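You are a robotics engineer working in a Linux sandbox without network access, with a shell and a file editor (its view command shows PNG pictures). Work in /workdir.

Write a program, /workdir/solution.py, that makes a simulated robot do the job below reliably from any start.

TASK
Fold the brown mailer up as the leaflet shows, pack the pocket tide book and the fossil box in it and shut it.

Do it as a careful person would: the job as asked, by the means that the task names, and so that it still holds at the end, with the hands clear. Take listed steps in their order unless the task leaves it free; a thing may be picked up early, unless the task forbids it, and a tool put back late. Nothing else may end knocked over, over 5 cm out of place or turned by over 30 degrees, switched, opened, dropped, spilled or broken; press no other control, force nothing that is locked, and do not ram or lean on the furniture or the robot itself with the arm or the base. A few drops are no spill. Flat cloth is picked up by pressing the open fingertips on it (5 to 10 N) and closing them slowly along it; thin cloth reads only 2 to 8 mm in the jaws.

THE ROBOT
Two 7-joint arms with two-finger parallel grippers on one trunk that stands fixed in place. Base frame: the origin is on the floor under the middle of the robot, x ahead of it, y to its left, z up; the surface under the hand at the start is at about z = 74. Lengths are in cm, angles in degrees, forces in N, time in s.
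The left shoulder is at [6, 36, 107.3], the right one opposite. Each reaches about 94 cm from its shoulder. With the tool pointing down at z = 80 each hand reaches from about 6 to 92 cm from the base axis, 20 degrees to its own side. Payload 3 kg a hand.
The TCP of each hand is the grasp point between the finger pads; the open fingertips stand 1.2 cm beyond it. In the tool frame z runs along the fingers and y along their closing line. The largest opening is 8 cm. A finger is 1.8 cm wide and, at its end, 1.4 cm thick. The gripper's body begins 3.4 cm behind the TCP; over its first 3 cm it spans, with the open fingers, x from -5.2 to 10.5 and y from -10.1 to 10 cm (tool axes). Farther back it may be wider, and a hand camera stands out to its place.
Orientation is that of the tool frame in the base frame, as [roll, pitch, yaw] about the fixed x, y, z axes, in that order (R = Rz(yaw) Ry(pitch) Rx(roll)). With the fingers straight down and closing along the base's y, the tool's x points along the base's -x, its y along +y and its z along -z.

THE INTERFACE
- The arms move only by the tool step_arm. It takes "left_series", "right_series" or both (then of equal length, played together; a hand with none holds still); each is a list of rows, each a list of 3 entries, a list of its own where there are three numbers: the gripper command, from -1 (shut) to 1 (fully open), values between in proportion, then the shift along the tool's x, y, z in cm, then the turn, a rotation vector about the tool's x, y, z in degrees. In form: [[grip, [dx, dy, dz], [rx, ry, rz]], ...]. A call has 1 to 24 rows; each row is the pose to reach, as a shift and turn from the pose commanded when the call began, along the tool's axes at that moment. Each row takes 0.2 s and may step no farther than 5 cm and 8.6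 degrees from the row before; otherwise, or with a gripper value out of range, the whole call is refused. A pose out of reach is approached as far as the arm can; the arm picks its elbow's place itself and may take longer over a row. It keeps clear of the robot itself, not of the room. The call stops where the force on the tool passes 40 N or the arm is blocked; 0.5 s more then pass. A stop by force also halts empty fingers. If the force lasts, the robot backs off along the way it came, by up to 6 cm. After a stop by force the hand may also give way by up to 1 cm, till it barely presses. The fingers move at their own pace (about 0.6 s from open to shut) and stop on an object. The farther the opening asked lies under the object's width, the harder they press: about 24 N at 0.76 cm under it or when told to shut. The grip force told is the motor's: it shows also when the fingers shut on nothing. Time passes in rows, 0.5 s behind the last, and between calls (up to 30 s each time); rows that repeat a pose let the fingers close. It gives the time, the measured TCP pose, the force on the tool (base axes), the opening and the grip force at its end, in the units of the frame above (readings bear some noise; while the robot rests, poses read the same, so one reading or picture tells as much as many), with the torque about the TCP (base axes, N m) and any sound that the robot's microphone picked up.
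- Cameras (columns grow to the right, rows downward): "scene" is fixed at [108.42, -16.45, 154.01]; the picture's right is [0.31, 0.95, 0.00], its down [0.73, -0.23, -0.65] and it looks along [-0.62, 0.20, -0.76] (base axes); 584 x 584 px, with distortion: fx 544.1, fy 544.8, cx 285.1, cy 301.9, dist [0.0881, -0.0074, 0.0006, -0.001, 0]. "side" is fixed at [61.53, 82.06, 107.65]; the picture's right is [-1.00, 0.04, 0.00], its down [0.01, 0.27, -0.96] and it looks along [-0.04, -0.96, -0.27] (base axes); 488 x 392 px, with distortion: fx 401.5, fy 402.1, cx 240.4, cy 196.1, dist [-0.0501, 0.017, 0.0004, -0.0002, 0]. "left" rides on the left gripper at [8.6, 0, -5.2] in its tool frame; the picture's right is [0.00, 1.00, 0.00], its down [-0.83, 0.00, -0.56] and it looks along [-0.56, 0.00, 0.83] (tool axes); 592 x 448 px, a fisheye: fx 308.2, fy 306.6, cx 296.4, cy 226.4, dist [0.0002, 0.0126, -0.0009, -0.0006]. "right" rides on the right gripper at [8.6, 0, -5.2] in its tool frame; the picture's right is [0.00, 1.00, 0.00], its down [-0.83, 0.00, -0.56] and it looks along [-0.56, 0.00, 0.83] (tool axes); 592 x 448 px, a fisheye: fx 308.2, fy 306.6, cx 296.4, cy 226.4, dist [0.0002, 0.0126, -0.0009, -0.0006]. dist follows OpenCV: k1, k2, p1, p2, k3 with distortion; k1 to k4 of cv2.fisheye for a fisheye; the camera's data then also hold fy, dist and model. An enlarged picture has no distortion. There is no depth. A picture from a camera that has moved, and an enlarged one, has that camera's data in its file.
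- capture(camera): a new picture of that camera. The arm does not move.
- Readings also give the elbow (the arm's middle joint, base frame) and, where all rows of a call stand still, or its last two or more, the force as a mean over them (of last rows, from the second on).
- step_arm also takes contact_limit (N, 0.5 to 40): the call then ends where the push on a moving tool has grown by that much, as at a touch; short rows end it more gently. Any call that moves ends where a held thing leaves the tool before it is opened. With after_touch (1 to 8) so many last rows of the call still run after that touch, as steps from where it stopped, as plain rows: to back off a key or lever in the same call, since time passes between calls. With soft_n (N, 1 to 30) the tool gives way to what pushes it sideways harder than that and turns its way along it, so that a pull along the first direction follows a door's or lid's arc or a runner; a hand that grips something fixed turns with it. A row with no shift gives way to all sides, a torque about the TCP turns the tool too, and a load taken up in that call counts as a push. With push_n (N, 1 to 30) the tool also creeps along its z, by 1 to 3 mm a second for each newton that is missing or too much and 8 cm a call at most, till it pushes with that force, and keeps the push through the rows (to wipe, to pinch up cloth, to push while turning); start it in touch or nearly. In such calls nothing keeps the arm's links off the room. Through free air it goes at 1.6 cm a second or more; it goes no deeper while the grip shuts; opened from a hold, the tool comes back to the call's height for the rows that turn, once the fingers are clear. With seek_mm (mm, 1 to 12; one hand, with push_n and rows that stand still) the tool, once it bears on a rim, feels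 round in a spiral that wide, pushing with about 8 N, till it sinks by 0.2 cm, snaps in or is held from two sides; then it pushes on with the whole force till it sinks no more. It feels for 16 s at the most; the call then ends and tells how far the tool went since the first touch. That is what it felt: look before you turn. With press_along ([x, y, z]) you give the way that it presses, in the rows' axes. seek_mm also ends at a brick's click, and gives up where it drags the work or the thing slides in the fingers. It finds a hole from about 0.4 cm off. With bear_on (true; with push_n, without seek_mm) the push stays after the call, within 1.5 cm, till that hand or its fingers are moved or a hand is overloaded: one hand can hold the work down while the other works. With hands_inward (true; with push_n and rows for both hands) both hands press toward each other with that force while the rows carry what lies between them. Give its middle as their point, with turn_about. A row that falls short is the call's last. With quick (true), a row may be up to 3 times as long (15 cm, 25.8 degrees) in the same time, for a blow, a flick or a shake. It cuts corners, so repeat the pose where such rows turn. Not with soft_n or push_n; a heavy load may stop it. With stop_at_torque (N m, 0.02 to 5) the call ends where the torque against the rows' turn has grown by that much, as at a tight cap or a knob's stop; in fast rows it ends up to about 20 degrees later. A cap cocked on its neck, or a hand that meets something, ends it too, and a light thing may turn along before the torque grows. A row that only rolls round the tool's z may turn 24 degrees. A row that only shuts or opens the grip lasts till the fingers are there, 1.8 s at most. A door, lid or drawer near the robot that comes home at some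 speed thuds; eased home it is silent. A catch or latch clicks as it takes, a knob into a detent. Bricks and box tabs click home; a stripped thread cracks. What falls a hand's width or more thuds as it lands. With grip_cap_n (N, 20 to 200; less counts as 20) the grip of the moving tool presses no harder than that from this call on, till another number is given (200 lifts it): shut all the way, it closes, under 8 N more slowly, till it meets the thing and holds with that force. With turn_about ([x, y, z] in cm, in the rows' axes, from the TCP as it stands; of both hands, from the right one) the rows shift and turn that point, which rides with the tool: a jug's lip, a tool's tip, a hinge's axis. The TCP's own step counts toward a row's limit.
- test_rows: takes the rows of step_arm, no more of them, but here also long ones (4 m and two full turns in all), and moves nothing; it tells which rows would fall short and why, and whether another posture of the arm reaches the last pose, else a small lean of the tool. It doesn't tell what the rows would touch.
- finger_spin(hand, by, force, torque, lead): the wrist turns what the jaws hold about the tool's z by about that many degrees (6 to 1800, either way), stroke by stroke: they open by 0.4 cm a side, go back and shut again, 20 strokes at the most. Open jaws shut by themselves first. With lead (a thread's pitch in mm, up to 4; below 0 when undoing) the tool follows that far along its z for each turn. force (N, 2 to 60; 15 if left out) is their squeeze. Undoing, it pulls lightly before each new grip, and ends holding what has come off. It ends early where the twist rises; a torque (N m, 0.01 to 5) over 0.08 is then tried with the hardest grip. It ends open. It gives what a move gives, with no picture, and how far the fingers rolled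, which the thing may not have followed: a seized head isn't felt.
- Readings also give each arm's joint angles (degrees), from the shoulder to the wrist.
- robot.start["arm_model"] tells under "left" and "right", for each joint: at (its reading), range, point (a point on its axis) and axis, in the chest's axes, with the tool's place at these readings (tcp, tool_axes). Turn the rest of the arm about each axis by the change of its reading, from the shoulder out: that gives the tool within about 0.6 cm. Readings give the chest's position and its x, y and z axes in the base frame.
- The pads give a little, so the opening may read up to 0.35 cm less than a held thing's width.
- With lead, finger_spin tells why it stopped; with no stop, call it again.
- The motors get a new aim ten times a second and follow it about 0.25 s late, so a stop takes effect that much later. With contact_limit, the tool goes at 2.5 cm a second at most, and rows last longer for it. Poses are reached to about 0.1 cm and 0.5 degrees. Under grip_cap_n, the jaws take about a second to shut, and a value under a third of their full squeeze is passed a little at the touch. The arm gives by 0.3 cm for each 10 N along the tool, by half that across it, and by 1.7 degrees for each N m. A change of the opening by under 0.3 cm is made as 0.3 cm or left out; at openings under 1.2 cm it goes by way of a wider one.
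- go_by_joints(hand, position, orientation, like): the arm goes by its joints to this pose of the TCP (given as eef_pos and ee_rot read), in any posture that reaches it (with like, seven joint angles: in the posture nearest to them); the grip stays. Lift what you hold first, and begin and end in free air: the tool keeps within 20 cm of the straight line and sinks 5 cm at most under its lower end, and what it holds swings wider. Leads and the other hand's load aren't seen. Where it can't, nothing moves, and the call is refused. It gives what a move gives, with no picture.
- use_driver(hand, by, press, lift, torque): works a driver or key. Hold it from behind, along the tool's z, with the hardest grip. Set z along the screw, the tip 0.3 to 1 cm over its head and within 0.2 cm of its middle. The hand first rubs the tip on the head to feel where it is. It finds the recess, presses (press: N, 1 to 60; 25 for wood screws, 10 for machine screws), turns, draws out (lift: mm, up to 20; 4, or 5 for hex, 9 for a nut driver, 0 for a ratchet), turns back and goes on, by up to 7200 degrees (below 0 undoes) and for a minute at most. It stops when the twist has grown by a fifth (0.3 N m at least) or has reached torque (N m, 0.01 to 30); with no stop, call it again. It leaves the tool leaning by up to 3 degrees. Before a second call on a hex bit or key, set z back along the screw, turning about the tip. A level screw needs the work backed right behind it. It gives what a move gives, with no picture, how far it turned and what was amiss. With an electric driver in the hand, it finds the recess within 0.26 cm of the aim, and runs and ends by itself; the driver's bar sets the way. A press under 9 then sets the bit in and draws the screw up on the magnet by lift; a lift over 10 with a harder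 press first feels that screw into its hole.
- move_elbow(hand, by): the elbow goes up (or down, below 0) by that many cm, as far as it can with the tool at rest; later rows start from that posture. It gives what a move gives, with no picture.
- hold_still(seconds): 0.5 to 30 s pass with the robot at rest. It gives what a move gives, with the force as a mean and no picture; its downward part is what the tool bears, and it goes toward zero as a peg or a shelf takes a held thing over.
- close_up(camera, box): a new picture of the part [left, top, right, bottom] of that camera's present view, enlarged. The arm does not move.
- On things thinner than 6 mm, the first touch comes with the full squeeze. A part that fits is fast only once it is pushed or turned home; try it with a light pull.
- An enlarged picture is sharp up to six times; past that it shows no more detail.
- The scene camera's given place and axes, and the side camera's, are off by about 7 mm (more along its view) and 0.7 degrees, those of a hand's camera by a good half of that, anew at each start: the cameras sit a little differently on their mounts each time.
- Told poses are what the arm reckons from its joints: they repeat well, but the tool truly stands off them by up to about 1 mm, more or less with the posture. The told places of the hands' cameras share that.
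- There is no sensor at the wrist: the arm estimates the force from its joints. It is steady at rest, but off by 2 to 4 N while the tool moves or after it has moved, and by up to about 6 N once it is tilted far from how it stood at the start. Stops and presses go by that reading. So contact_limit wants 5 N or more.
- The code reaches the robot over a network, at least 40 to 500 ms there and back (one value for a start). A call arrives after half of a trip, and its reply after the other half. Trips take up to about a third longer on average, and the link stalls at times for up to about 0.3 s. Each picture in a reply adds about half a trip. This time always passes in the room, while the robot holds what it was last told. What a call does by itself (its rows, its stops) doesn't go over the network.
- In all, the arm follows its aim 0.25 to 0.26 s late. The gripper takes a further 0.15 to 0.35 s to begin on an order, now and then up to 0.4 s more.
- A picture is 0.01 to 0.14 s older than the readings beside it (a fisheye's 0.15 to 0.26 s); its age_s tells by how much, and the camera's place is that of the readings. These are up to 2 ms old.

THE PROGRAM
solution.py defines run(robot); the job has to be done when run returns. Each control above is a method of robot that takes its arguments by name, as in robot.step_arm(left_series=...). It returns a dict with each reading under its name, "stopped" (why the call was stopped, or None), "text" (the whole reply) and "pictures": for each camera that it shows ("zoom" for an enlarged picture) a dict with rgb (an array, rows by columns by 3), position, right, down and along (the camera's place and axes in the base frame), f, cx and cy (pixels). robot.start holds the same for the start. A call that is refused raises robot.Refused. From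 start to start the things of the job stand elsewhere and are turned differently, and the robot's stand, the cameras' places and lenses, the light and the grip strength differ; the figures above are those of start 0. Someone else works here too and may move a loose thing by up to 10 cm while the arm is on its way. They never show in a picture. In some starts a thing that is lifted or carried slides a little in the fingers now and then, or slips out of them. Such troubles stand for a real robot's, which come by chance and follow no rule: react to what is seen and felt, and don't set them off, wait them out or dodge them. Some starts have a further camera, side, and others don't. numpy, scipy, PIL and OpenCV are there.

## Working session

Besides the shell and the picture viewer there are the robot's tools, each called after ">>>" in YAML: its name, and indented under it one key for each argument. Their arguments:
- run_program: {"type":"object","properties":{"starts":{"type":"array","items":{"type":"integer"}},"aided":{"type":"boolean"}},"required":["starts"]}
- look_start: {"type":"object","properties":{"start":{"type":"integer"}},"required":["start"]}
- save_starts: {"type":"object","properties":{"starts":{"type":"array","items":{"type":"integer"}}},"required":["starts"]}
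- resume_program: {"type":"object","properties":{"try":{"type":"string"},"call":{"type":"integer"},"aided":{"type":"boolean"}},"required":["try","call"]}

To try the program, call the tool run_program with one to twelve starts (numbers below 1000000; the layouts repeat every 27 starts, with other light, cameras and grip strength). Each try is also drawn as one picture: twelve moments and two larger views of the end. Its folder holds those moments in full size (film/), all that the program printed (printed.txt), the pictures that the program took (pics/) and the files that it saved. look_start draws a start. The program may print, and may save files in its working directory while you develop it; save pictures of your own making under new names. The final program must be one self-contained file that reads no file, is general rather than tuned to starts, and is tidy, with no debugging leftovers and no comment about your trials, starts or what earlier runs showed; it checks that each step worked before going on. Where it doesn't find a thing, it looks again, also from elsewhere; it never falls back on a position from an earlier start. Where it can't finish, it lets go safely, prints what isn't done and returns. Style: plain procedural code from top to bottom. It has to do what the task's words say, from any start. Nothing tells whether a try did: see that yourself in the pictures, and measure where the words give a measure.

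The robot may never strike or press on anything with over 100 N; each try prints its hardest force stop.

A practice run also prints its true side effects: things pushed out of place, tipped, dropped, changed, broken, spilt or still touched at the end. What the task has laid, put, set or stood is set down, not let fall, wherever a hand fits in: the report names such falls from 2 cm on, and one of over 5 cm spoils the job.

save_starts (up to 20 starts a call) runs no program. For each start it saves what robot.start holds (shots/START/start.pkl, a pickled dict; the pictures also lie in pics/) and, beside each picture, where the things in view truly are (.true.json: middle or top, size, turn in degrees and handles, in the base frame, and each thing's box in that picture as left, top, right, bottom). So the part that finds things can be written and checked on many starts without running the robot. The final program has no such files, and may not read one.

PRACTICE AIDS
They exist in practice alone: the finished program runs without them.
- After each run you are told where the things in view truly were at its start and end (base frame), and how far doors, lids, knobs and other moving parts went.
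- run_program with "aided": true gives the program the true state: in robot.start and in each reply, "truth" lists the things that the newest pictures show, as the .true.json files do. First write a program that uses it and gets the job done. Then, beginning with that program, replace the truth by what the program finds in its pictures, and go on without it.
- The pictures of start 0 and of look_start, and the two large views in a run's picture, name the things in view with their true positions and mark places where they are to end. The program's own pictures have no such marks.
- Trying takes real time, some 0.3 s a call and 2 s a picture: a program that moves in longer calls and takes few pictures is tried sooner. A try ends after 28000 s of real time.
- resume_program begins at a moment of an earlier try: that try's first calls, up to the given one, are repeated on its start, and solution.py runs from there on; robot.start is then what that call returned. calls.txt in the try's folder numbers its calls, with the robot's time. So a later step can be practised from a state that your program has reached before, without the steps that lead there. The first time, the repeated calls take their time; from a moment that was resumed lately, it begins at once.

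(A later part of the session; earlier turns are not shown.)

```bash
cd /workdir && cat src/60_pack* src/70_run* && cat dev/main.py dev/hook.py mk.sh pr.sh
```

```text
# ------------------------------------------------------------------ packing

# Where each of the goods was last seen: x, y, yaw and the height of what it lies on.
goods = {}


def note_goods(views):
    """Note roughly where the views show the goods."""
    for name in GOODS:
        votes = sum(has_colour(name, tones_at(view, box, GRID + 2.4 * Z)).astype(float) for view in views)
        votes = ndimage.gaussian_filter(votes * (desk['inside'] > 0), 4)
        if votes.max() > 0.15:
            goods[name] = (*GRID.reshape(-1, 3)[votes.argmax(), :2], 0.0, BOARD_HEIGHT)


def goods_place(name):
    return to_work((np.array([*goods[name][:2], DESK]), np.eye(3), 8))[0]


def is_packed(name):
    """Whether the last views show some square centimetres of a thing's colour inside the box."""
    inside = np.stack(np.meshgrid(np.arange(-7, 7, 0.2), np.arange(-4.6, 4.6, 0.2), [2.0]), -1)[:, :, 0]
    inside = inside @ turn(Z, box['yaw']).T + (box['x'], box['y'], DESK)
    return any(has_colour(name, tones_at(view, box, inside)).sum() * 0.2 ** 2 > 3 for view in link['views'])


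def over_goods(name, z, gap):
    """The pose over a thing, with the fingers across its width."""
    hand = GOODS[name][0]
    yaw = goods[name][2] - work['yaw']
    azimuth = ((yaw if hand == 'right' else 180 - yaw) + 135) % 180 - 135
    return at(goods_place(name) + z * Z, tool(hand, azimuth), gap)


def take_aim(name):
    """Hover over a thing till the hand's camera shows it right under the fingers."""
    hand = GOODS[name][0]
    for _ in range(5):
        if name in goods:
            duty[hand] = 'working'
            go(hand, over_goods(name, 14, 8))
            old, view = goods[name], photograph(hand)[0]
            new = spot_goods(name, view, old, 16, old[3])
            if new:
                goods[name] = spot_goods(name, view, new, 7, new[3]) or new
                if np.hypot(*np.subtract(new, old)[:2]) < 1.2 and abs(sin(new[2] - old[2])) < sin(10):
                    return
                continue
            del goods[name]
            home(hand)
        note_goods(photograph(*HANDS))
        if name not in goods:
            note_goods(look_around())
    raise Setback(f'the {name} is not to be seen')


def holds(name):
    hand, _, width = GOODS[name]
    return abs(real(hand)[2] - width) < 0.6


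def pack(name):
    """Lay one of the goods into its half of the box."""
    hand, _, width = GOODS[name]
    s, R = SIGN[hand], tool(hand, -90)
    take_aim(name)
    low = goods[name][3] + 0.65
    go(hand, (over_goods(name, 4, 8), 2.5), (over_goods(name, low, 8), 1))
    grip(hand, 0)

    def inside(z, gap=0.0, inward=0.0):
        return at((s * (2.8 - inward), 0, z), R, gap)

    def carry(*stops, **options):
        if not holds(name):
            raise Setback(f'the {name} is not in the fingers')
        go(hand, *stops, carrying=True, **options)

    try:
        carry((over_goods(name, 4.5, 0), 1.5), (at((s * 25, -2, 4.5), R, 0), 3))
        look()
        carry((at((s * 16, -2, 8.3), R, 0), 3), (moved(inside(8.3), -1.5 * V), 3), inside(8.3))
        confirm()
        carry((inside(2.4), 1))
        carry((inside(1.3), 0.2), contact_limit=6)
    except Setback:
        if holds(name):
            carry((moved(now(hand), Z * max(0, 9.5 - now(hand)[0][2])), 2), (at((s * 25, -2, 8.3), R, 0), 3),
                  (over_goods(name, 4.5, 0), 3), (over_goods(name, low + 0.1, 0), 1))
        raise
    z, gap = real(hand)[0][2] - 1.1, width + 0.7
    go(hand, inside(z), *[inside(z, gap, 0.3)] * 3, (inside(z + 2, gap, 0.5), 0.7),
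       (inside(9, gap, 0.5), 2), moved(inside(12, gap), -3 * V))
    home(hand)


# ------------------------------------------------------------------ shutting

def hold_side(hand):
    """Pinch the front end of a side wall, unless the hand does so already."""
    if duty[hand] == 'holding the side':
        return
    s, R = SIGN[hand], tool(hand, -90, 0, -18)

    def pose(z, gap):
        return at((s * 8.45, -3.6 - (z - 4) * 0.33, z), R, gap)

    duty[hand] = 'working'
    go(hand, moved(pose(8, 3), (s * 3, -2, 3)))
    confirm()
    go(hand, pose(8, 3), (pose(4, 3), 1.3))
    grip(hand, 0)
    go(hand, (moved(pose(4, 0), -0.3 * Z), 0.15))
    duty[hand] = 'holding the side'
    if not 0.6 < real(hand)[2] < 1.5:
        raise Setback('the fingers missed the side wall')
    look()


def fold_wing(hand):
    """Bend a wing of the lid far over, so that it springs back square to the lid."""
    s, name = SIGN[hand], hand + ' wing'
    let_go(hand)
    take_posture(hand, ELBOW_UP)
    hold_side(OTHER[hand])
    fold = folder(hand, name, name, (s, 0), [finger(hand, 0, (0, -1))],
                  [(angle, s * 12.58, 16.7, overlap, gap, 0, 75, 0) for angle, overlap, gap in (
                      (60, 1.3, 6), (90, 1.5, 5), (105, 1.3, 4.2), (120, 1.3, 3.7), (140, 1.3, 2.85),
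                      (160, 1.3, 1.75), (175, 1.3, 0.8))])
    first, top = box[name], 166
    pose = fold(first, first)[0]
    duty[hand] = 'working'
    go(hand, moved(pose, (s * 7, 1.5, 5)), moved(pose, (s * 6, 1.5, 2)), (moved(pose, 1.5 * V), 1.5), (pose, 0.6))
    box[name] = 91
    play({hand: fold(first, top) + fold(top, top) * 6 + fold(top, 85)})
    go(hand, (moved(now(hand), s * 3 * U), 1.5), moved(now(hand), (s * 9, 0, 3)))
    home(hand)


def crease_tuck():
    """Pinch the tuck flap and start its crease."""
    hand = 'right'
    hold_side(OTHER[hand])

    def pose(angle, up, gap):
        Q, t = panel_frames({**box, 'tuck': angle})['tuck']
        return at(t + Q @ (3.2, 22.35 + up, HALF), Q @ turn(U, -90) @ tool(hand, 0), gap)

    first = box['tuck']
    duty[hand] = 'working'
    go(hand, moved(pose(first, 8, 4), 12 * U), pose(first, 8, 4), (pose(first, 2.2, 4), 1.5))
    grip(hand, 0)
    play({hand: [pose(angle, 2.2, 0) for angle in (*np.linspace(first, 40, 12), 40, 40, 33, 26, 19)]})
    grip(hand, 4)
    go(hand, (pose(19, 7, 4), 2))
    box['tuck'] = 17
    home(hand)
    let_go(OTHER[hand])


def shut_lid():
    """Fold the tuck flap under, lead it and the wings into the box, and press the lid home."""
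    hand, bend = 'right', 112
    let_go(OTHER[hand])
    front = finger(hand, 0, (0, -1))

    def point(panel, lid, tuck, v, z=0.0, back=90):
        return on_panel(panel, {**box, 'back': back, 'lid': lid, 'tuck': tuck}, (0, v, z))

    def on_edge(lid, tuck, back):
        across = front * (3.5 + np.interp(tuck, (20, 75), (0.7, 1.1)))
        return at(point('tuck', lid, tuck, 27.45, HALF, back) + HALF * Z, tool(hand, 0), 7, across)

    def astride(lid, tuck, loose=0.0, reach=3.9):
        tip = point('tuck', lid, tuck, 22.35 + reach)
        span = point('lid', lid, tuck, 18.45) - tip
        gap = np.linalg.norm(span) + loose
        return at(tip, tool(hand, 0, 0, np.degrees(np.arctan2(-span[2], span[1]))), gap, front * gap / 2)

    def on_lid(lid, lean, gap):
        return at(point('lid', lid, 0, 18.45), tool(hand, 0, 0, lean), gap, -front * gap / 2)

    lid, tuck, back = box['lid'], box['tuck'], box['back']
    pose = on_edge(lid, tuck, back) if lid < 30 else astride(lid, tuck - 10, 0.9)
    duty[hand] = 'working'
    go(hand, moved(pose, (10, 0, 5)), moved(pose, 4 * Z))
    confirm()
    box.update(lid=90, tuck=90)
    go(hand, (moved(pose, 0.6 * Z), 1.2), (pose, 0.3))
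    if lid < 30:
        play({hand: [on_edge(*angles) for angles in np.linspace((lid, tuck, back), (8, 84, 90), 18)]})
        lid, tuck = 10, 90
    play({hand: [astride(*key) for key in np.linspace((lid, tuck, 1.2), (lid + 2, bend, 0), 10)]})
    play({hand: [astride(angle, bend, 0, np.interp(angle, (max(lid, 35), 66), (3.9, 2.3)))
                 for angle in np.linspace(lid + 2, 70, 24)]})
    gap = now(hand)[2]
    play({hand: [on_lid(*key) for key in (*np.linspace((70, -16, gap), (76, -8, gap + 2.5), 10),
                                          *np.linspace((76, -8, gap + 2.5), (90, 0, 8), 12))]})
    pose = now(hand)
    go(hand, (moved(pose, -0.8 * Z), 0.15))
    wait(10)
    go(hand, (moved(pose, 5 * Z), 0.6))
    home(hand)


# ------------------------------------------------------------------ the job

def back_off():
    """Take both hands off the work, from wherever they were stopped."""
    for hand in sorted(HANDS, key=lambda hand: duty[hand] != 'working'):
        if duty[hand] == 'looking':
            continue
        pose = (real(hand)[0], now(hand)[1], max(now(hand)[2], min(8, real(hand)[2] + 1.5)))
        with suppress(Setback):
            go(hand, (pose, 0.5), pose, pose, (moved(pose, -7 * pose[1][:, 2]), 1.5))
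        with suppress(Setback):
            home(hand)
        if duty[hand] != 'looking':
            go(hand, lookout(hand))
            duty[hand] = 'looking'


def achieve(what, done, loose, act, *args, tries=3):
    """Act, look, and try again if need be, till done() holds."""
    for _ in range(tries):
        if done():
            return
        try:
            act(*args)
            look(*loose)
        except Setback as setback:
            print(f'{what}: {setback}')
            back_off()
            look(*loose, around=True)
    if not done():
        raise Setback(f'could not {what}')


def fold_up():
    achieve("slide the blank over the desk's edge", lambda: lies_well(True), [], slide_blank, True, tries=10)
    achieve('raise the front wall', lambda: box['front'] > 32, ['front'], raise_front)
    achieve('slide the blank back', lambda: lies_well(False), [], slide_blank, False, tries=5)
    achieve('start the back crease', lambda: box['back'] > 14, ['back', 'front'], start_back)
    achieve('raise the back wall', lambda: box['back'] > 35, ['back'], raise_back)
    achieve('set the front wall upright', lambda: box['front'] > 78, ['front'], overbend_front)
    achieve('set the back wall upright', lambda: box['back'] > 78, ['back'], overbend_back)
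    for hand in HANDS:
        release(hand)
        look(hand + ' back ear', hand + ' front ear')
        for end in ('back', 'front'):
            name = f'{hand} {end} ear'
            achieve(f'fold the {name} in', lambda: box[name] > 75, [end, name], fold_ear, hand, end)
    release('left')
    look('back', 'front')
    for end in ('back', 'front'):
        achieve(f'right the {end} wall', lambda: box[end] > 84, [end], right_wall, end)
    for hand in HANDS:
        wanted = clicks() + 2
        achieve(f'raise the {hand} side', lambda: box[hand + ' outer'] > 30, [hand + ' outer'], raise_side, hand)
        achieve(f'lock the {hand} side', lambda: clicks() >= wanted and box[hand + ' outer'] > 85,
                [hand + ' outer', 'back'], roll_side, hand, wanted)


def pack_and_shut():
    for name in GOODS:
        achieve(f'pack the {name}', lambda: is_packed(name), [], pack, name, tries=5)
    look('left wing', 'right wing')
    for hand in HANDS:
        name = hand + ' wing'
        achieve(f'fold the {name}', lambda: box[name] > 84, [name], fold_wing, hand)
    achieve('crease the tuck flap', lambda: box['tuck'] > 10, ['tuck'], crease_tuck)
    achieve('shut the lid', lambda: box['lid'] > 85, ['lid', 'tuck'], shut_lid)


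def run(robot):
    link.update(robot=robot, reply=robot.start)
    aim.update({hand: reading(hand) for hand in HANDS})
    try:
        take_stock()
        fold_up()
        pack_and_shut()
        print('The mailer is folded, packed and shut.')
    except Setback as setback:
        print(f'The job is not done: {setback}.')
        back_off()
FIX = True
def abbr(k): return {'floor':'fl','front':'f','back':'b'}.get(k) or ''.join({'left':'L','right':'R','front':'f','back':'b','outer':'o','inner':'i','ear':'E','wing':'W','top':'t'}.get(w, w) for w in k.split())
_photograph, _look, _achieve, _take_stock, _take_aim, _run = photograph, look, achieve, take_stock, take_aim, run
def photograph(*hands):
    DEV['views'] = _photograph(*hands); DEV['t'] = link['reply']['clock']; DEV.setdefault('all', []).extend(DEV['views']); return DEV['views']
def compare(tag, loose=()):
    T = true_state(DEV['t']); E = {k: (box[k] - T[k] + 180) % 360 - 180 for k in T if k in box}
    names = [n for g in loose for n in (g if isinstance(g, tuple) else (g,))]
    s = f"  [{DEV['n']-1} t{DEV['t']:.0f} {tag}] " + (f"({T['x']:.1f},{T['y']:.1f},{T['yaw']:.0f}) e({E['x']:.2f},{E['y']:.2f},{E['yaw']:.1f}) " if 'x' in T else '')
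    s += ' '.join(f"{abbr(k)}={T[k]:.0f}({E[k]:+.0f})" for k in PANELS if k in E and (k in names or abs(E[k]) > 3.5))
    bad = [k for k in E if abs(E[k]) > (0.7 if k in 'xy' else 7)]
    print(s + f" q{agreement(DEV['views'], box)[1]:.2f}" + (' BAD' if bad else ''))
    if FIX and bad: box.update({k: T[k] for k in bad}); follow_mailer()
def look(*loose, **kw):
    before = dict(box); n = len(DEV.setdefault('all', [])); t0 = link['reply']['clock']
    try: return _look(*loose, **kw)
    finally: DEV.update(views=DEV['all'][n:], t=t0); keep('look', DEV['views'], before=before, loose=loose, since=t0); compare(''.join(v['hand'][0] for v in DEV['views']), loose); del DEV['all'][n:]
def take_stock():
    _take_stock(); keep('cal', DEV['all']); compare('cal'); print('  mount', np.round([box[k] for h in HANDS for k in MOUNT[h]], 2), 'goal', best_place(True), best_place(False), {k: np.round(v[:2]) for k, v in goods.items()})
def take_aim(name):
    n = len(DEV.setdefault('all', [])); _take_aim(name); keep('goods', DEV['all'][n:], name=name); t = DEV['truth'].get('pocket tide book' if name == 'tide book' else name)
    if t: print('  aim', name, np.round(goods[name], 1), 'err', np.round(np.subtract(goods[name][:2], t['centre'][:2]), 2), round((goods[name][2] - t['yaw'] + 90) % 180 - 90, 1))
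def achieve(what, done, loose, act, *args, tries=3):
    def logged(*a):
        snapshot(); print(f'> {what} c{link["robot"].calls} t={link["reply"]["clock"]:.0f}'); act(*a)
    if what == DEV.get('stop'): snapshot(); print(f'STOP before {what} c{link["robot"].calls}'); raise SystemExit
    if DEV.get('from') not in (None, what): return
    DEV['from'] = None
    _achieve(what, done, loose, logged, *args, tries=tries)
def whole(robot, stop=None):
    begin(robot); DEV['stop'] = stop
    try: take_stock(); fold_up(); pack_and_shut(); print('DONE', link['reply']['clock'])
    except Setback as e:
        print('NOT DONE', e)
        with suppress(Setback): back_off()
    except SystemExit: pass
    except Exception:
        import traceback; print(traceback.format_exc()[-700:])
def run(robot): whole(robot)
def part(robot, first, stop=None, fn=None):
    begin(robot); T = truth_now(); box.update({k: v for k, v in T.items() if k in box}); follow_mailer(); home(*HANDS)
    DEV.update({'from': first, 'stop': stop})
    try: (fn or fold_up)()
    except Setback as e: print('NOT DONE', e)
    except SystemExit: pass
def t_back(robot): part(robot, 'start the back crease', 'set the front wall upright')
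def cont(robot, run, call, first, stop=None):
    resume(robot, run, call); DEV.update({'from': first, 'stop': stop})
    try: fold_up(); pack_and_shut(); print('DONE', link['reply']['clock'])
    except Setback as e:
        print('NOT DONE', e)
    except SystemExit: pass
    except Exception:
        import traceback; print(traceback.format_exc()[-700:])
_play = play
TRACE = {}
def play(paths, *a, **kw):
    try: return _play(paths, *a, **kw)
    finally:
        import sys
        f = sys._getframe(1); f = f.f_back if f.f_code.co_name == 'go' else f; name = f.f_code.co_name
        if name in TRACE:
            T = truth_now('scene'); T = true_state(link['reply']['clock']); M = turn(Z, work['yaw'])
            print(f'    ~ c{link["robot"].calls - 1} M', np.round((np.array([T.get('x', 0) - work['x'], T.get('y', 0) - work['y'], 0]) @ M)[:2], 2) if 'x' in T else '', ' '.join(f'{abbr(k)}={T[k]:.0f}' for k in TRACE[name] if k in T), *[f'| {h[0]} F{(np.array(link["reply"][h+"_wrist_force"])@M).round(0)}' for h in HANDS if duty[h] != 'looking'])
TRACE.update(raise_side=['floor', 'left outer', 'right outer'], shut_lid=['floor', 'front', 'lid', 'tuck'])


# ================================================================== development hooks
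import pickle, time
np.set_printoptions(precision=2, suppress=True, linewidth=200)
DEV = {'truth': {}, 'n': 0}
def print(*a):
    with open('log.txt', 'a') as f: f.write(' '.join(str(x) for x in a) + '\n')
def short(n):
    n = n.replace('brown mailer ', '').replace(' wall', '').replace('lid wing', 'wing').replace(' flap', '')
    return 'floor' if n == 'brown mailer' else n
class Spy:
    def __init__(s, robot): s.r = robot; s.start = robot.start; s.Refused = robot.Refused; s.calls = 0
    def __getattr__(s, k):
        def call(**kw):
            r = getattr(s.r, k)(**kw); s.calls += 1
            if k == 'capture':
                for t in r.get('truth') or []: DEV['truth'][t['name']] = dict(t, clock=link['reply']['clock'])
            if k == 'go_by_joints':
                h = kw['hand']; print(f'  gbj c{s.calls} {h[0]} dt{r["clock"]-link["reply"]["clock"]:.1f}', np.round(link['reply'][h + '_elbow']), np.round(r[h + '_elbow']), np.round(r[h + '_joint angles']), np.round(np.subtract(r[h + '_eef_pos'], kw['position']), 2))
            if k == 'step_arm':
                if 'left_joint angles' in r:
                    with open('joints.txt', 'a') as f: f.write(repr([s.calls] + [list(map(float, r[h + w])) for h in HANDS for w in ('_eef_pos', '_ee_rot', '_joint angles', '_wrist_force')]) + '\n')
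                extra = [l for l in r['text'].split('\n') if not l.startswith(('left_', 'right_', 'clock', 'chest', 'left joints', 'right joints', 'stops so far'))]
                if extra: print(f'  !! c{s.calls}', ' '.join(extra)[:260])
            return r
        return call
def rep(tag, hands='lr'):
    r = link['reply']; M = turn(Z, work['yaw'])
    print(f'{tag} t={r["clock"]:.0f} c{link["robot"].calls}', *[f'| {h[0]} lag{(real(h)[0]-now(h)[0]).round(2)} F{(np.array(r[h+"_wrist_force"])@M).round(0)} g{r[h+"_finger_gap"]}' for h in HANDS if h[0] in hands])
def true_state(since=None):
    st = {}
    for n, t in DEV['truth'].items():
        if since is not None and t['clock'] < since: continue
        if 'now' in t: st[short(n)] = t['now']
        if n == 'brown mailer':
            c = np.array(t['centre']) - turn(Z, t['yaw']) @ V * 5.65 * (1 - cos(t['tilt']))
            st.update(x=c[0], y=c[1], yaw=t['yaw'], floor=t['tilt'])
    return st
def keep(tag, views, **more):
    with open(f'v{DEV["n"]:03d}_{tag}.pkl', 'wb') as f:
        pickle.dump(dict(pics=[(v['hand'], {**v['picture'], 'rgb': cv2.imencode('.png', np.asarray(v['picture']['rgb']))[1]}) for v in views], box=dict(box), work=dict(work), truth=dict(DEV['truth']), **more), f)
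    DEV['n'] += 1
def begin(robot):
    link['robot'] = Spy(robot); link['reply'] = robot.start
    if 'left_eef_pos' not in robot.start: wait(0.5)
    aim.update({h: reading(h) for h in HANDS})
def snapshot():
    r = link['reply']
    with open('state.pkl', 'ab') as f:
        pickle.dump(dict(clock=r['clock'], pos={h: r[h + '_eef_pos'] for h in HANDS}, calls=link['robot'].calls, G={k: globals()[k] for k in ('box', 'work', 'aim', 'duty', 'desk', 'goods') if k in globals()}), f)
def mark(tag):
    snapshot(); print(f'MARK {tag} call {link["robot"].calls} t={link["reply"]["clock"]:.0f}')
def resume(robot, run, call):
    import glob
    begin(robot)
    with open(glob.glob(f'/workdir/runs/{run}*/state.pkl')[0], 'rb') as g:
        while 1:
            x = pickle.load(g)
            if x['calls'] == call: break
    for k, v in x['G'].items(): globals()[k].update(v)
    link['robot'].calls += call
    print('resumed', x['clock'], link['reply']['clock'], [np.round(np.array(x['pos'][h]) - link['reply'][h + '_eef_pos'], 2) for h in HANDS])
def truth_now(cam='scene'):
    link['robot'].capture(camera=cam); return true_state()
#!/bin/bash
# ./mk.sh [dev files...] : src/*.py followed by the named dev files
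cd /workdir; cat src/*.py "${@/#/dev/}" > solution.py; python3 -m py_compile solution.py
#!/bin/bash
# ./pr.sh [n last runs] [width]
cd /workdir; for d in $(ls -d runs/* | sort -t/ -k2 -n | tail -${1:-1}); do echo "== $d"; cat $d/log.txt $d/printed.txt 2>/dev/null | cut -c1-${2:-230}; done
```

```bash
cd /workdir && cat rep/grid.py && tail -5 solution.py && ls runs | tail -3
```

```text
"""python3 rep/kin.py x y yaw : kinematics only (reach, arm clearance) through all the steps"""
import sys; sys.path[:0]=['/workdir/rep','/workdir/dev']
import arms,numpy as np
from load import S
from scipy.spatial.transform import Rotation as Rot
DOWN=np.diag([-1.,1,-1])
class K:
    def __init__(s):
        s.cmd={'left':(np.array([56.57,20.75,98.88]),DOWN),'right':(np.array([57.79,-16.18,103.24]),DOWN)}; s.g={'left':8,'right':8}; s.arm={h:arms.Arm(h) for h in s.cmd}; s.log=[]; s.worst=(99,); s.lims=set(); s.n=0; s.rows=0
    def reply(s):
        r={'stopped':None,'text':'','heard':'click click'}
        for h,(p,R) in s.cmd.items(): r[h+'_eef_pos']=p; r[h+'_ee_rot']=Rot.from_matrix(R).as_euler('xyz',degrees=True); r[h+'_finger_gap']=max(s.g[h],s.held); r[h+'_wrist_force']=[0,0,0]
        for h in s.cmd: r[h+'_joint angles']=np.degrees(s.arm[h].q); r[h+'_elbow']=s.arm[h].elbow()
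        return r
    def go_by_joints(s,hand,position,orientation,like):
        s.cmd[hand]=(np.array(position),Rot.from_euler('xyz',orientation,degrees=True).as_matrix()); s.arm[hand].nearest(*s.cmd[hand],like); s.resets+=1; return s.reply()
    resets=0; held=0; margin=(99,''); q2=99; Refused=KeyError
    def hold_still(s,seconds): return s.reply()
    def step_arm(s,left_series=None,right_series=None,**kw):
        ser={h:v for h,v in(('left',left_series),('right',right_series)) if v}; c=dict(s.cmd); s.n+=1; clear=(99,); bad={}; lim={}
        for i in range(len(next(iter(ser.values())))):
            s.rows+=1
            for h,v in ser.items():
                p,R=c[h]; s.cmd[h]=(p+R@v[i][1],R@Rot.from_rotvec(v[i][2],degrees=True).as_matrix()); s.g[h]=4*v[i][0]+4
                e=s.arm[h].ik(*s.cmd[h]); a=s.arm[h]; m=np.degrees(np.minimum(a.q-a.lim[:,0],a.lim[:,1]-a.q))
                s.margin=min(s.margin,(m.min(),f'{h[0]}J{m.argmin()+1}c{s.n}')); s.q2=min(s.q2,np.degrees(a.q[1]))
                if e[0]>0.2 or e[1]>1: bad[h]=max(bad.get(h,0),*e)
            clear=min(clear,arms.gapbetween(s.arm['left'],s.arm['right'],True))
        if clear[0]<s.worst[0]: s.worst=(*clear,s.n)
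        s.lims|={f'{h[0]}J{j}' for h,j in lim.items()}
        s.log+=[f'c{s.n} reach {h} {e:.1f}' for h,e in bad.items()]
        return s.reply()

def chain(a):
    x,y,yaw,only=a; R=K(); out={}; S.link.update(robot=R,reply=R.reply()); S.aim.update({h:S.reading(h) for h in S.HANDS}); S.duty.update(left=None,right=None)
    S.box.update(dict.fromkeys(S.PANELS,0.0)); S.look=lambda *a:0; S.photograph=lambda *h:[None]*len(h); S.box.update(x=x,y=y,yaw=yaw); S.follow_mailer(); S.home(*S.HANDS)
    def aim(name): S.duty[S.GOODS[name][0]]='working'; S.go(S.GOODS[name][0],S.over_goods(name,14,8))
    S.take_aim=aim; S.spot_goods=lambda *a:None; S.goods.update({'tide book':(66,30,20,.8),'fossil box':(60,-35,-15,.8)})
    def do(f,*a,held=0,**st):
        R.n=0; R.worst=(99,); R.held=held; R.log=[]; R.margin=(99,''); R.q2=99
        if not only or f in only: getattr(S,f)(*a); out[' '.join([f,*a])]=(R.margin,R.q2,R.worst,R.log)
        S.box.update({k.replace('_',' '):v for k,v in st.items()})
    do('raise_front',front=47); do('start_back',back=20); do('raise_back',back=45); do('overbend_front',front=89); do('overbend_back',back=91,left_front_ear=-14,right_front_ear=-14,left_back_ear=-23,right_back_ear=-23)
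    for h in S.HANDS:
        for e in('back','front'): do('fold_ear',h,e); S.box[e]=76
    S.box.update(back=70,front=74); S.box.update({k:90 for k in S.PANELS if 'ear' in k}); S.release('left')
    for e in('back','front'): do('right_wall',e); S.box[e]=89
    for h in S.HANDS: do('raise_side',h,held=.25); S.box[h+' outer']=47; do('roll_side',h,held=.25); S.box[h+' outer']=90
    for n in S.GOODS: do('pack',n,held=S.GOODS[n][2])
    for h in S.HANDS: do('fold_wing',h,held=.9)
    do('crease_tuck',held=.9,tuck=16); do('shut_lid'); return out
if __name__=='__main__':
    from multiprocessing import Pool
    only=sys.argv[1:]; P=[(47,0,-90),(47.5,5,-97),(47.5,-5,-83),(50,2,-94),(50,-4,-88),(53,6,-96),(53,-5,-84),(54.5,0,-90)]
    with Pool(2) as p: res=p.map(chain,[(*a,only) for a in P])
    for k in res[0]:
        print(k.ljust(22),'lim',' '.join('%3.0f%s'%(r[k][0][0],r[k][0][1][:3]) for r in res),'| q2 %.0f'%min(r[k][1] for r in res),'| arms %.1f %s~%s'%min(r[k][2] for r in res)[:3],*[f'P{i}:{r[k][3][-1]}' for i,r in enumerate(res) if r[k][3]])
        f = sys._getframe(1); f = f.f_back if f.f_code.co_name == 'go' else f; name = f.f_code.co_name
        if name in TRACE:
            T = truth_now('scene'); T = true_state(link['reply']['clock']); M = turn(Z, work['yaw'])
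            print(f'    ~ c{link["robot"].calls - 1} M', np.round((np.array([T.get('x', 0) - work['x'], T.get('y', 0) - work['y'], 0]) @ M)[:2], 2) if 'x' in T else '', ' '.join(f'{abbr(k)}={T[k]:.0f}' for k in TRACE[name] if k in T), *[f'| {h[0]} F{(np.array(link["reply"][h+"_wrist_force"])@M).round(0)}' for h in HANDS if duty[h] != 'looking'])
TRACE.update(raise_side=['floor', 'left outer', 'right outer'], shut_lid=['floor', 'front', 'lid', 'tuck'])
063_start7
064_start0
064_start7
```

>>> run_program:
  starts: [0,7]
  aided: true

```text
start 0: the program ran to its end; ended at 1044 s after 477 calls; force stops 0; side effects: none; picture: runs/065_start0/film.png
truly, at the start (base frame, cm): brown mailer middle [49.6, 3.9, 74.1], turned -98.0 degrees; pocket tide book middle [64.6, 28.4, 75.6], turned 113.0 degrees; brown mailer inside top [50.0, 3.8, 74.3], turned -98.0 degrees; fossil box middle [55.1, -28.9, 75.6], turned -147.0 degrees; brown mailer left inner wall middle [52.2, 22.0, 74.1], turned to 0.0 degrees (shut 90.0, open 0.0); brown mailer left wall top middle [51.7, 18.8, 74.1], turned to 0.0 degrees (shut 90.0, open 0.0); brown mailer left outer wall middle [51.3, 15.5, 74.1], turned to -0.0 degrees (shut 90.0, open 0.0); brown mailer left back ear middle [59.5, 13.5, 74.1], turned to 0.0 degrees (shut 90.0, open 0.0); loan board middle [64.6, 28.4, 74.4], turned 29.0 degrees; brown mailer left front ear middle [42.8, 15.9, 74.1], turned to -0.0 degrees (shut 90.0, open 0.0); brown mailer left lid wing middle [67.9, 11.1, 74.1], turned to 0.0 degrees (shut 90.0, open 0.0); brown mailer right back ear middle [56.4, -8.2, 74.1], turned to 0.0 degrees (shut 90.0, open 0.0); brown mailer back wall middle [58.1, 2.6, 74.1], turned to -0.0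 degrees (shut 90.0, open 0.0); brown mailer right lid wing middle [65.1, -8.4, 74.1], turned to 0.0 degrees (shut 90.0, open 0.0); brown mailer right inner wall middle [46.9, -14.3, 74.1], turned to 0.0 degrees (shut 90.0, open 0.0); brown mailer right wall top middle [47.4, -11.1, 74.1], turned to 0.0 degrees (shut 90.0, open 0.0)
truly, at the end (base frame, cm): brown mailer middle [49.7, 2.7, 74.1], turned -95.0 degrees; pocket tide book middle [49.8, 5.2, 75.1], turned 176.0 degrees; brown mailer inside top [50.0, 2.6, 74.3], turned -95.0 degrees; fossil box middle [49.2, -0.2, 75.1], turned 176.0 degrees; brown mailer right wall top middle [48.9, -5.8, 80.1], turned to 80.9 degrees (shut 90.0, open 0.0); brown mailer left wall top middle [50.4, 11.1, 80.1], turned to 81.2 degrees (shut 90.0, open 0.0); brown mailer right front ear middle [45.8, -5.6, 77.0], turned to 89.5 degrees (shut 90.0, open 0.0); brown mailer left front ear middle [47.2, 11.4, 77.0], turned to 89.5 degrees (shut 90.0, open 0.0); brown mailer right outer wall middle [48.9, -6.2, 77.1], turned to 89.6 degrees (shut 90.0, open 0.0); brown mailer left outer wall middle [50.4, 11.5, 77.1], turned to 89.6 degrees (shut 90.0, open 0.0); brown mailer right lid wing middle [49.1, -5.0, 77.6], turned to 91.6 degrees (shut 90.0, open 0.0); brown mailer left lid wing middle [50.4, 10.3, 77.7], turned to 91.7 degrees (shut 90.0, open 0.0); brown mailer right inner wall middle [49.0, -5.5, 77.3], turned to 98.3 degrees (shut 90.0, open 0.0); brown mailer left inner wall middle [50.3, 10.8, 77.3], turned to 98.0 degrees (shut 90.0, open 0.0); brown mailer left back ear middle [53.5, 10.9, 76.9], turned to 89.5 degrees (shut 90.0, open 0.0); brown mailer right back ear middle [52.0, -6.1, 76.9], turned to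 89.5 degrees (shut 90.0, open 0.0)
truly, parts that move: brown mailer left inner wall turns from 90 (shut) to 0 (open) degrees: 0 at the start, 0 to 109.4 on the way, 98 at the end; brown mailer left wall top turns from 90 (shut) to 0 (open) degrees: 0 at the start, -0.4 to 99.1 on the way, 81.2 at the end; brown mailer left outer wall turns from 90 (shut) to 0 (open) degrees: -0 at the start, -0 to 90.4 on the way, 89.6 at the end; brown mailer left back ear turns from 90 (shut) to 0 (open) degrees: 0 at the start, -46.6 to 164.9 on the way, 89.5 at the end; brown mailer left front ear turns from 90 (shut) to 0 (open) degrees: -0 at the start, -27.8 to 169.3 on the way, 89.5 at the end; brown mailer left lid wing turns from 90 (shut) to 0 (open) degrees: 0 at the start, 0 to 166 on the way, 91.7 at the end; brown mailer right back ear turns from 90 (shut) to 0 (open) degrees: 0 at the start, -46.6 to 171 on the way, 89.5 at the end; brown mailer back wall turns from 90 (shut) to 0 (open) degrees: -0 at the start, -0 to 152.7 on the way, 91.3 at the end

start 7: the program ran to its end; ended at 1009 s after 465 calls; force stops 1, the hardest at 41 N; side effects: none; picture: runs/065_start7/film.png
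truly, at the start (base frame, cm): brown mailer middle [58.2, 11.3, 74.1], turned -84.0 degrees; pocket tide book middle [69.9, 43.0, 75.6], turned -30.0 degrees; brown mailer inside top [58.6, 11.3, 74.3], turned -84.0 degrees; fossil box middle [61.7, -22.6, 75.6], turned -144.0 degrees; loan board middle [61.7, -22.6, 74.4], turned 119.0 degrees; brown mailer right inner wall middle [60.1, -6.9, 74.1], turned to 0.0 degrees (shut 90.0, open 0.0); brown mailer left inner wall middle [56.3, 29.5, 74.1], turned to 0.0 degrees (shut 90.0, open 0.0); brown mailer right wall top middle [59.8, -3.7, 74.1], turned to 0.0 degrees (shut 90.0, open 0.0); brown mailer left wall top middle [56.6, 26.3, 74.1], turned to 0.0 degrees (shut 90.0, open 0.0); brown mailer right outer wall middle [59.5, -0.4, 74.1], turned to -0.0 degrees (shut 90.0, open 0.0); brown mailer left front ear middle [48.6, 21.3, 74.1], turned to -0.0 degrees (shut 90.0, open 0.0); brown mailer left outer wall middle [57.0, 23.0, 74.1], turned to -0.0 degrees (shut 90.0, open 0.0); brown mailer right back ear middle [67.8, 1.3, 74.1], turned to 0.0 degrees (shut 90.0, open 0.0); brown mailer right front ear middle [50.9, -0.5, 74.1], turned to -0.0 degrees (shut 90.0, open 0.0); loan board middle [69.9, 43.0, 74.4], turned -114.0 degrees; brown mailer left back ear middle [65.5, 23.1, 74.1], turned to 0.0 degrees (shut 90.0, open 0.0)
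truly, at the end (base frame, cm): brown mailer middle [50.1, 2.7, 74.1], turned -95.0 degrees; pocket tide book middle [50.4, 5.2, 75.1], turned -5.0 degrees; brown mailer inside top [50.5, 2.7, 74.3], turned -95.0 degrees; fossil box middle [49.8, -0.2, 75.1], turned 176.0 degrees; brown mailer right wall top middle [49.4, -5.7, 80.1], turned to 81.0 degrees (shut 90.0, open 0.0); brown mailer left wall top middle [50.8, 11.2, 80.1], turned to 80.8 degrees (shut 90.0, open 0.0); brown mailer right front ear middle [46.2, -5.5, 77.0], turned to 89.5 degrees (shut 90.0, open 0.0); brown mailer left front ear middle [47.6, 11.5, 77.0], turned to 89.5 degrees (shut 90.0, open 0.0); brown mailer right outer wall middle [49.4, -6.1, 77.1], turned to 89.6 degrees (shut 90.0, open 0.0); brown mailer right lid wing middle [49.5, -4.9, 77.7], turned to 92.0 degrees (shut 90.0, open 0.0); brown mailer left outer wall middle [50.8, 11.6, 77.1], turned to 89.6 degrees (shut 90.0, open 0.0); brown mailer right inner wall middle [49.4, -5.4, 77.3], turned to 98.2 degrees (shut 90.0, open 0.0); brown mailer left lid wing middle [50.8, 10.4, 77.7], turned to 91.2 degrees (shut 90.0, open 0.0); brown mailer left inner wall middle [50.8, 10.9, 77.3], turned to 98.4 degrees (shut 90.0, open 0.0); brown mailer right back ear middle [52.5, -6.0, 76.9], turned to 89.5 degrees (shut 90.0, open 0.0); brown mailer left back ear middle [53.9, 11.0, 76.9], turned to 89.5 degrees (shut 90.0, open 0.0)
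truly, parts that move: brown mailer right inner wall turns from 90 (shut) to 0 (open) degrees: 0 at the start, 0 to 110.7 on the way, 98.2 at the end; brown mailer left inner wall turns from 90 (shut) to 0 (open) degrees: 0 at the start, 0 to 111.4 on the way, 98.4 at the end; brown mailer right wall top turns from 90 (shut) to 0 (open) degrees: 0 at the start, -0.4 to 98.7 on the way, 81 at the end; brown mailer left wall top turns from 90 (shut) to 0 (open) degrees: 0 at the start, -0.4 to 98.9 on the way, 80.8 at the end; brown mailer right outer wall turns from 90 (shut) to 0 (open) degrees: -0 at the start, -1.8 to 90.6 on the way, 89.6 at the end; brown mailer left front ear turns from 90 (shut) to 0 (open) degrees: -0 at the start, -27.8 to 167.7 on the way, 89.5 at the end; brown mailer left outer wall turns from 90 (shut) to 0 (open) degrees: -0 at the start, -0 to 90.5 on the way, 89.6 at the end; brown mailer right back ear turns from 90 (shut) to 0 (open) degrees: 0 at the start, -44.5 to 172 on the way, 89.5 at the end
```

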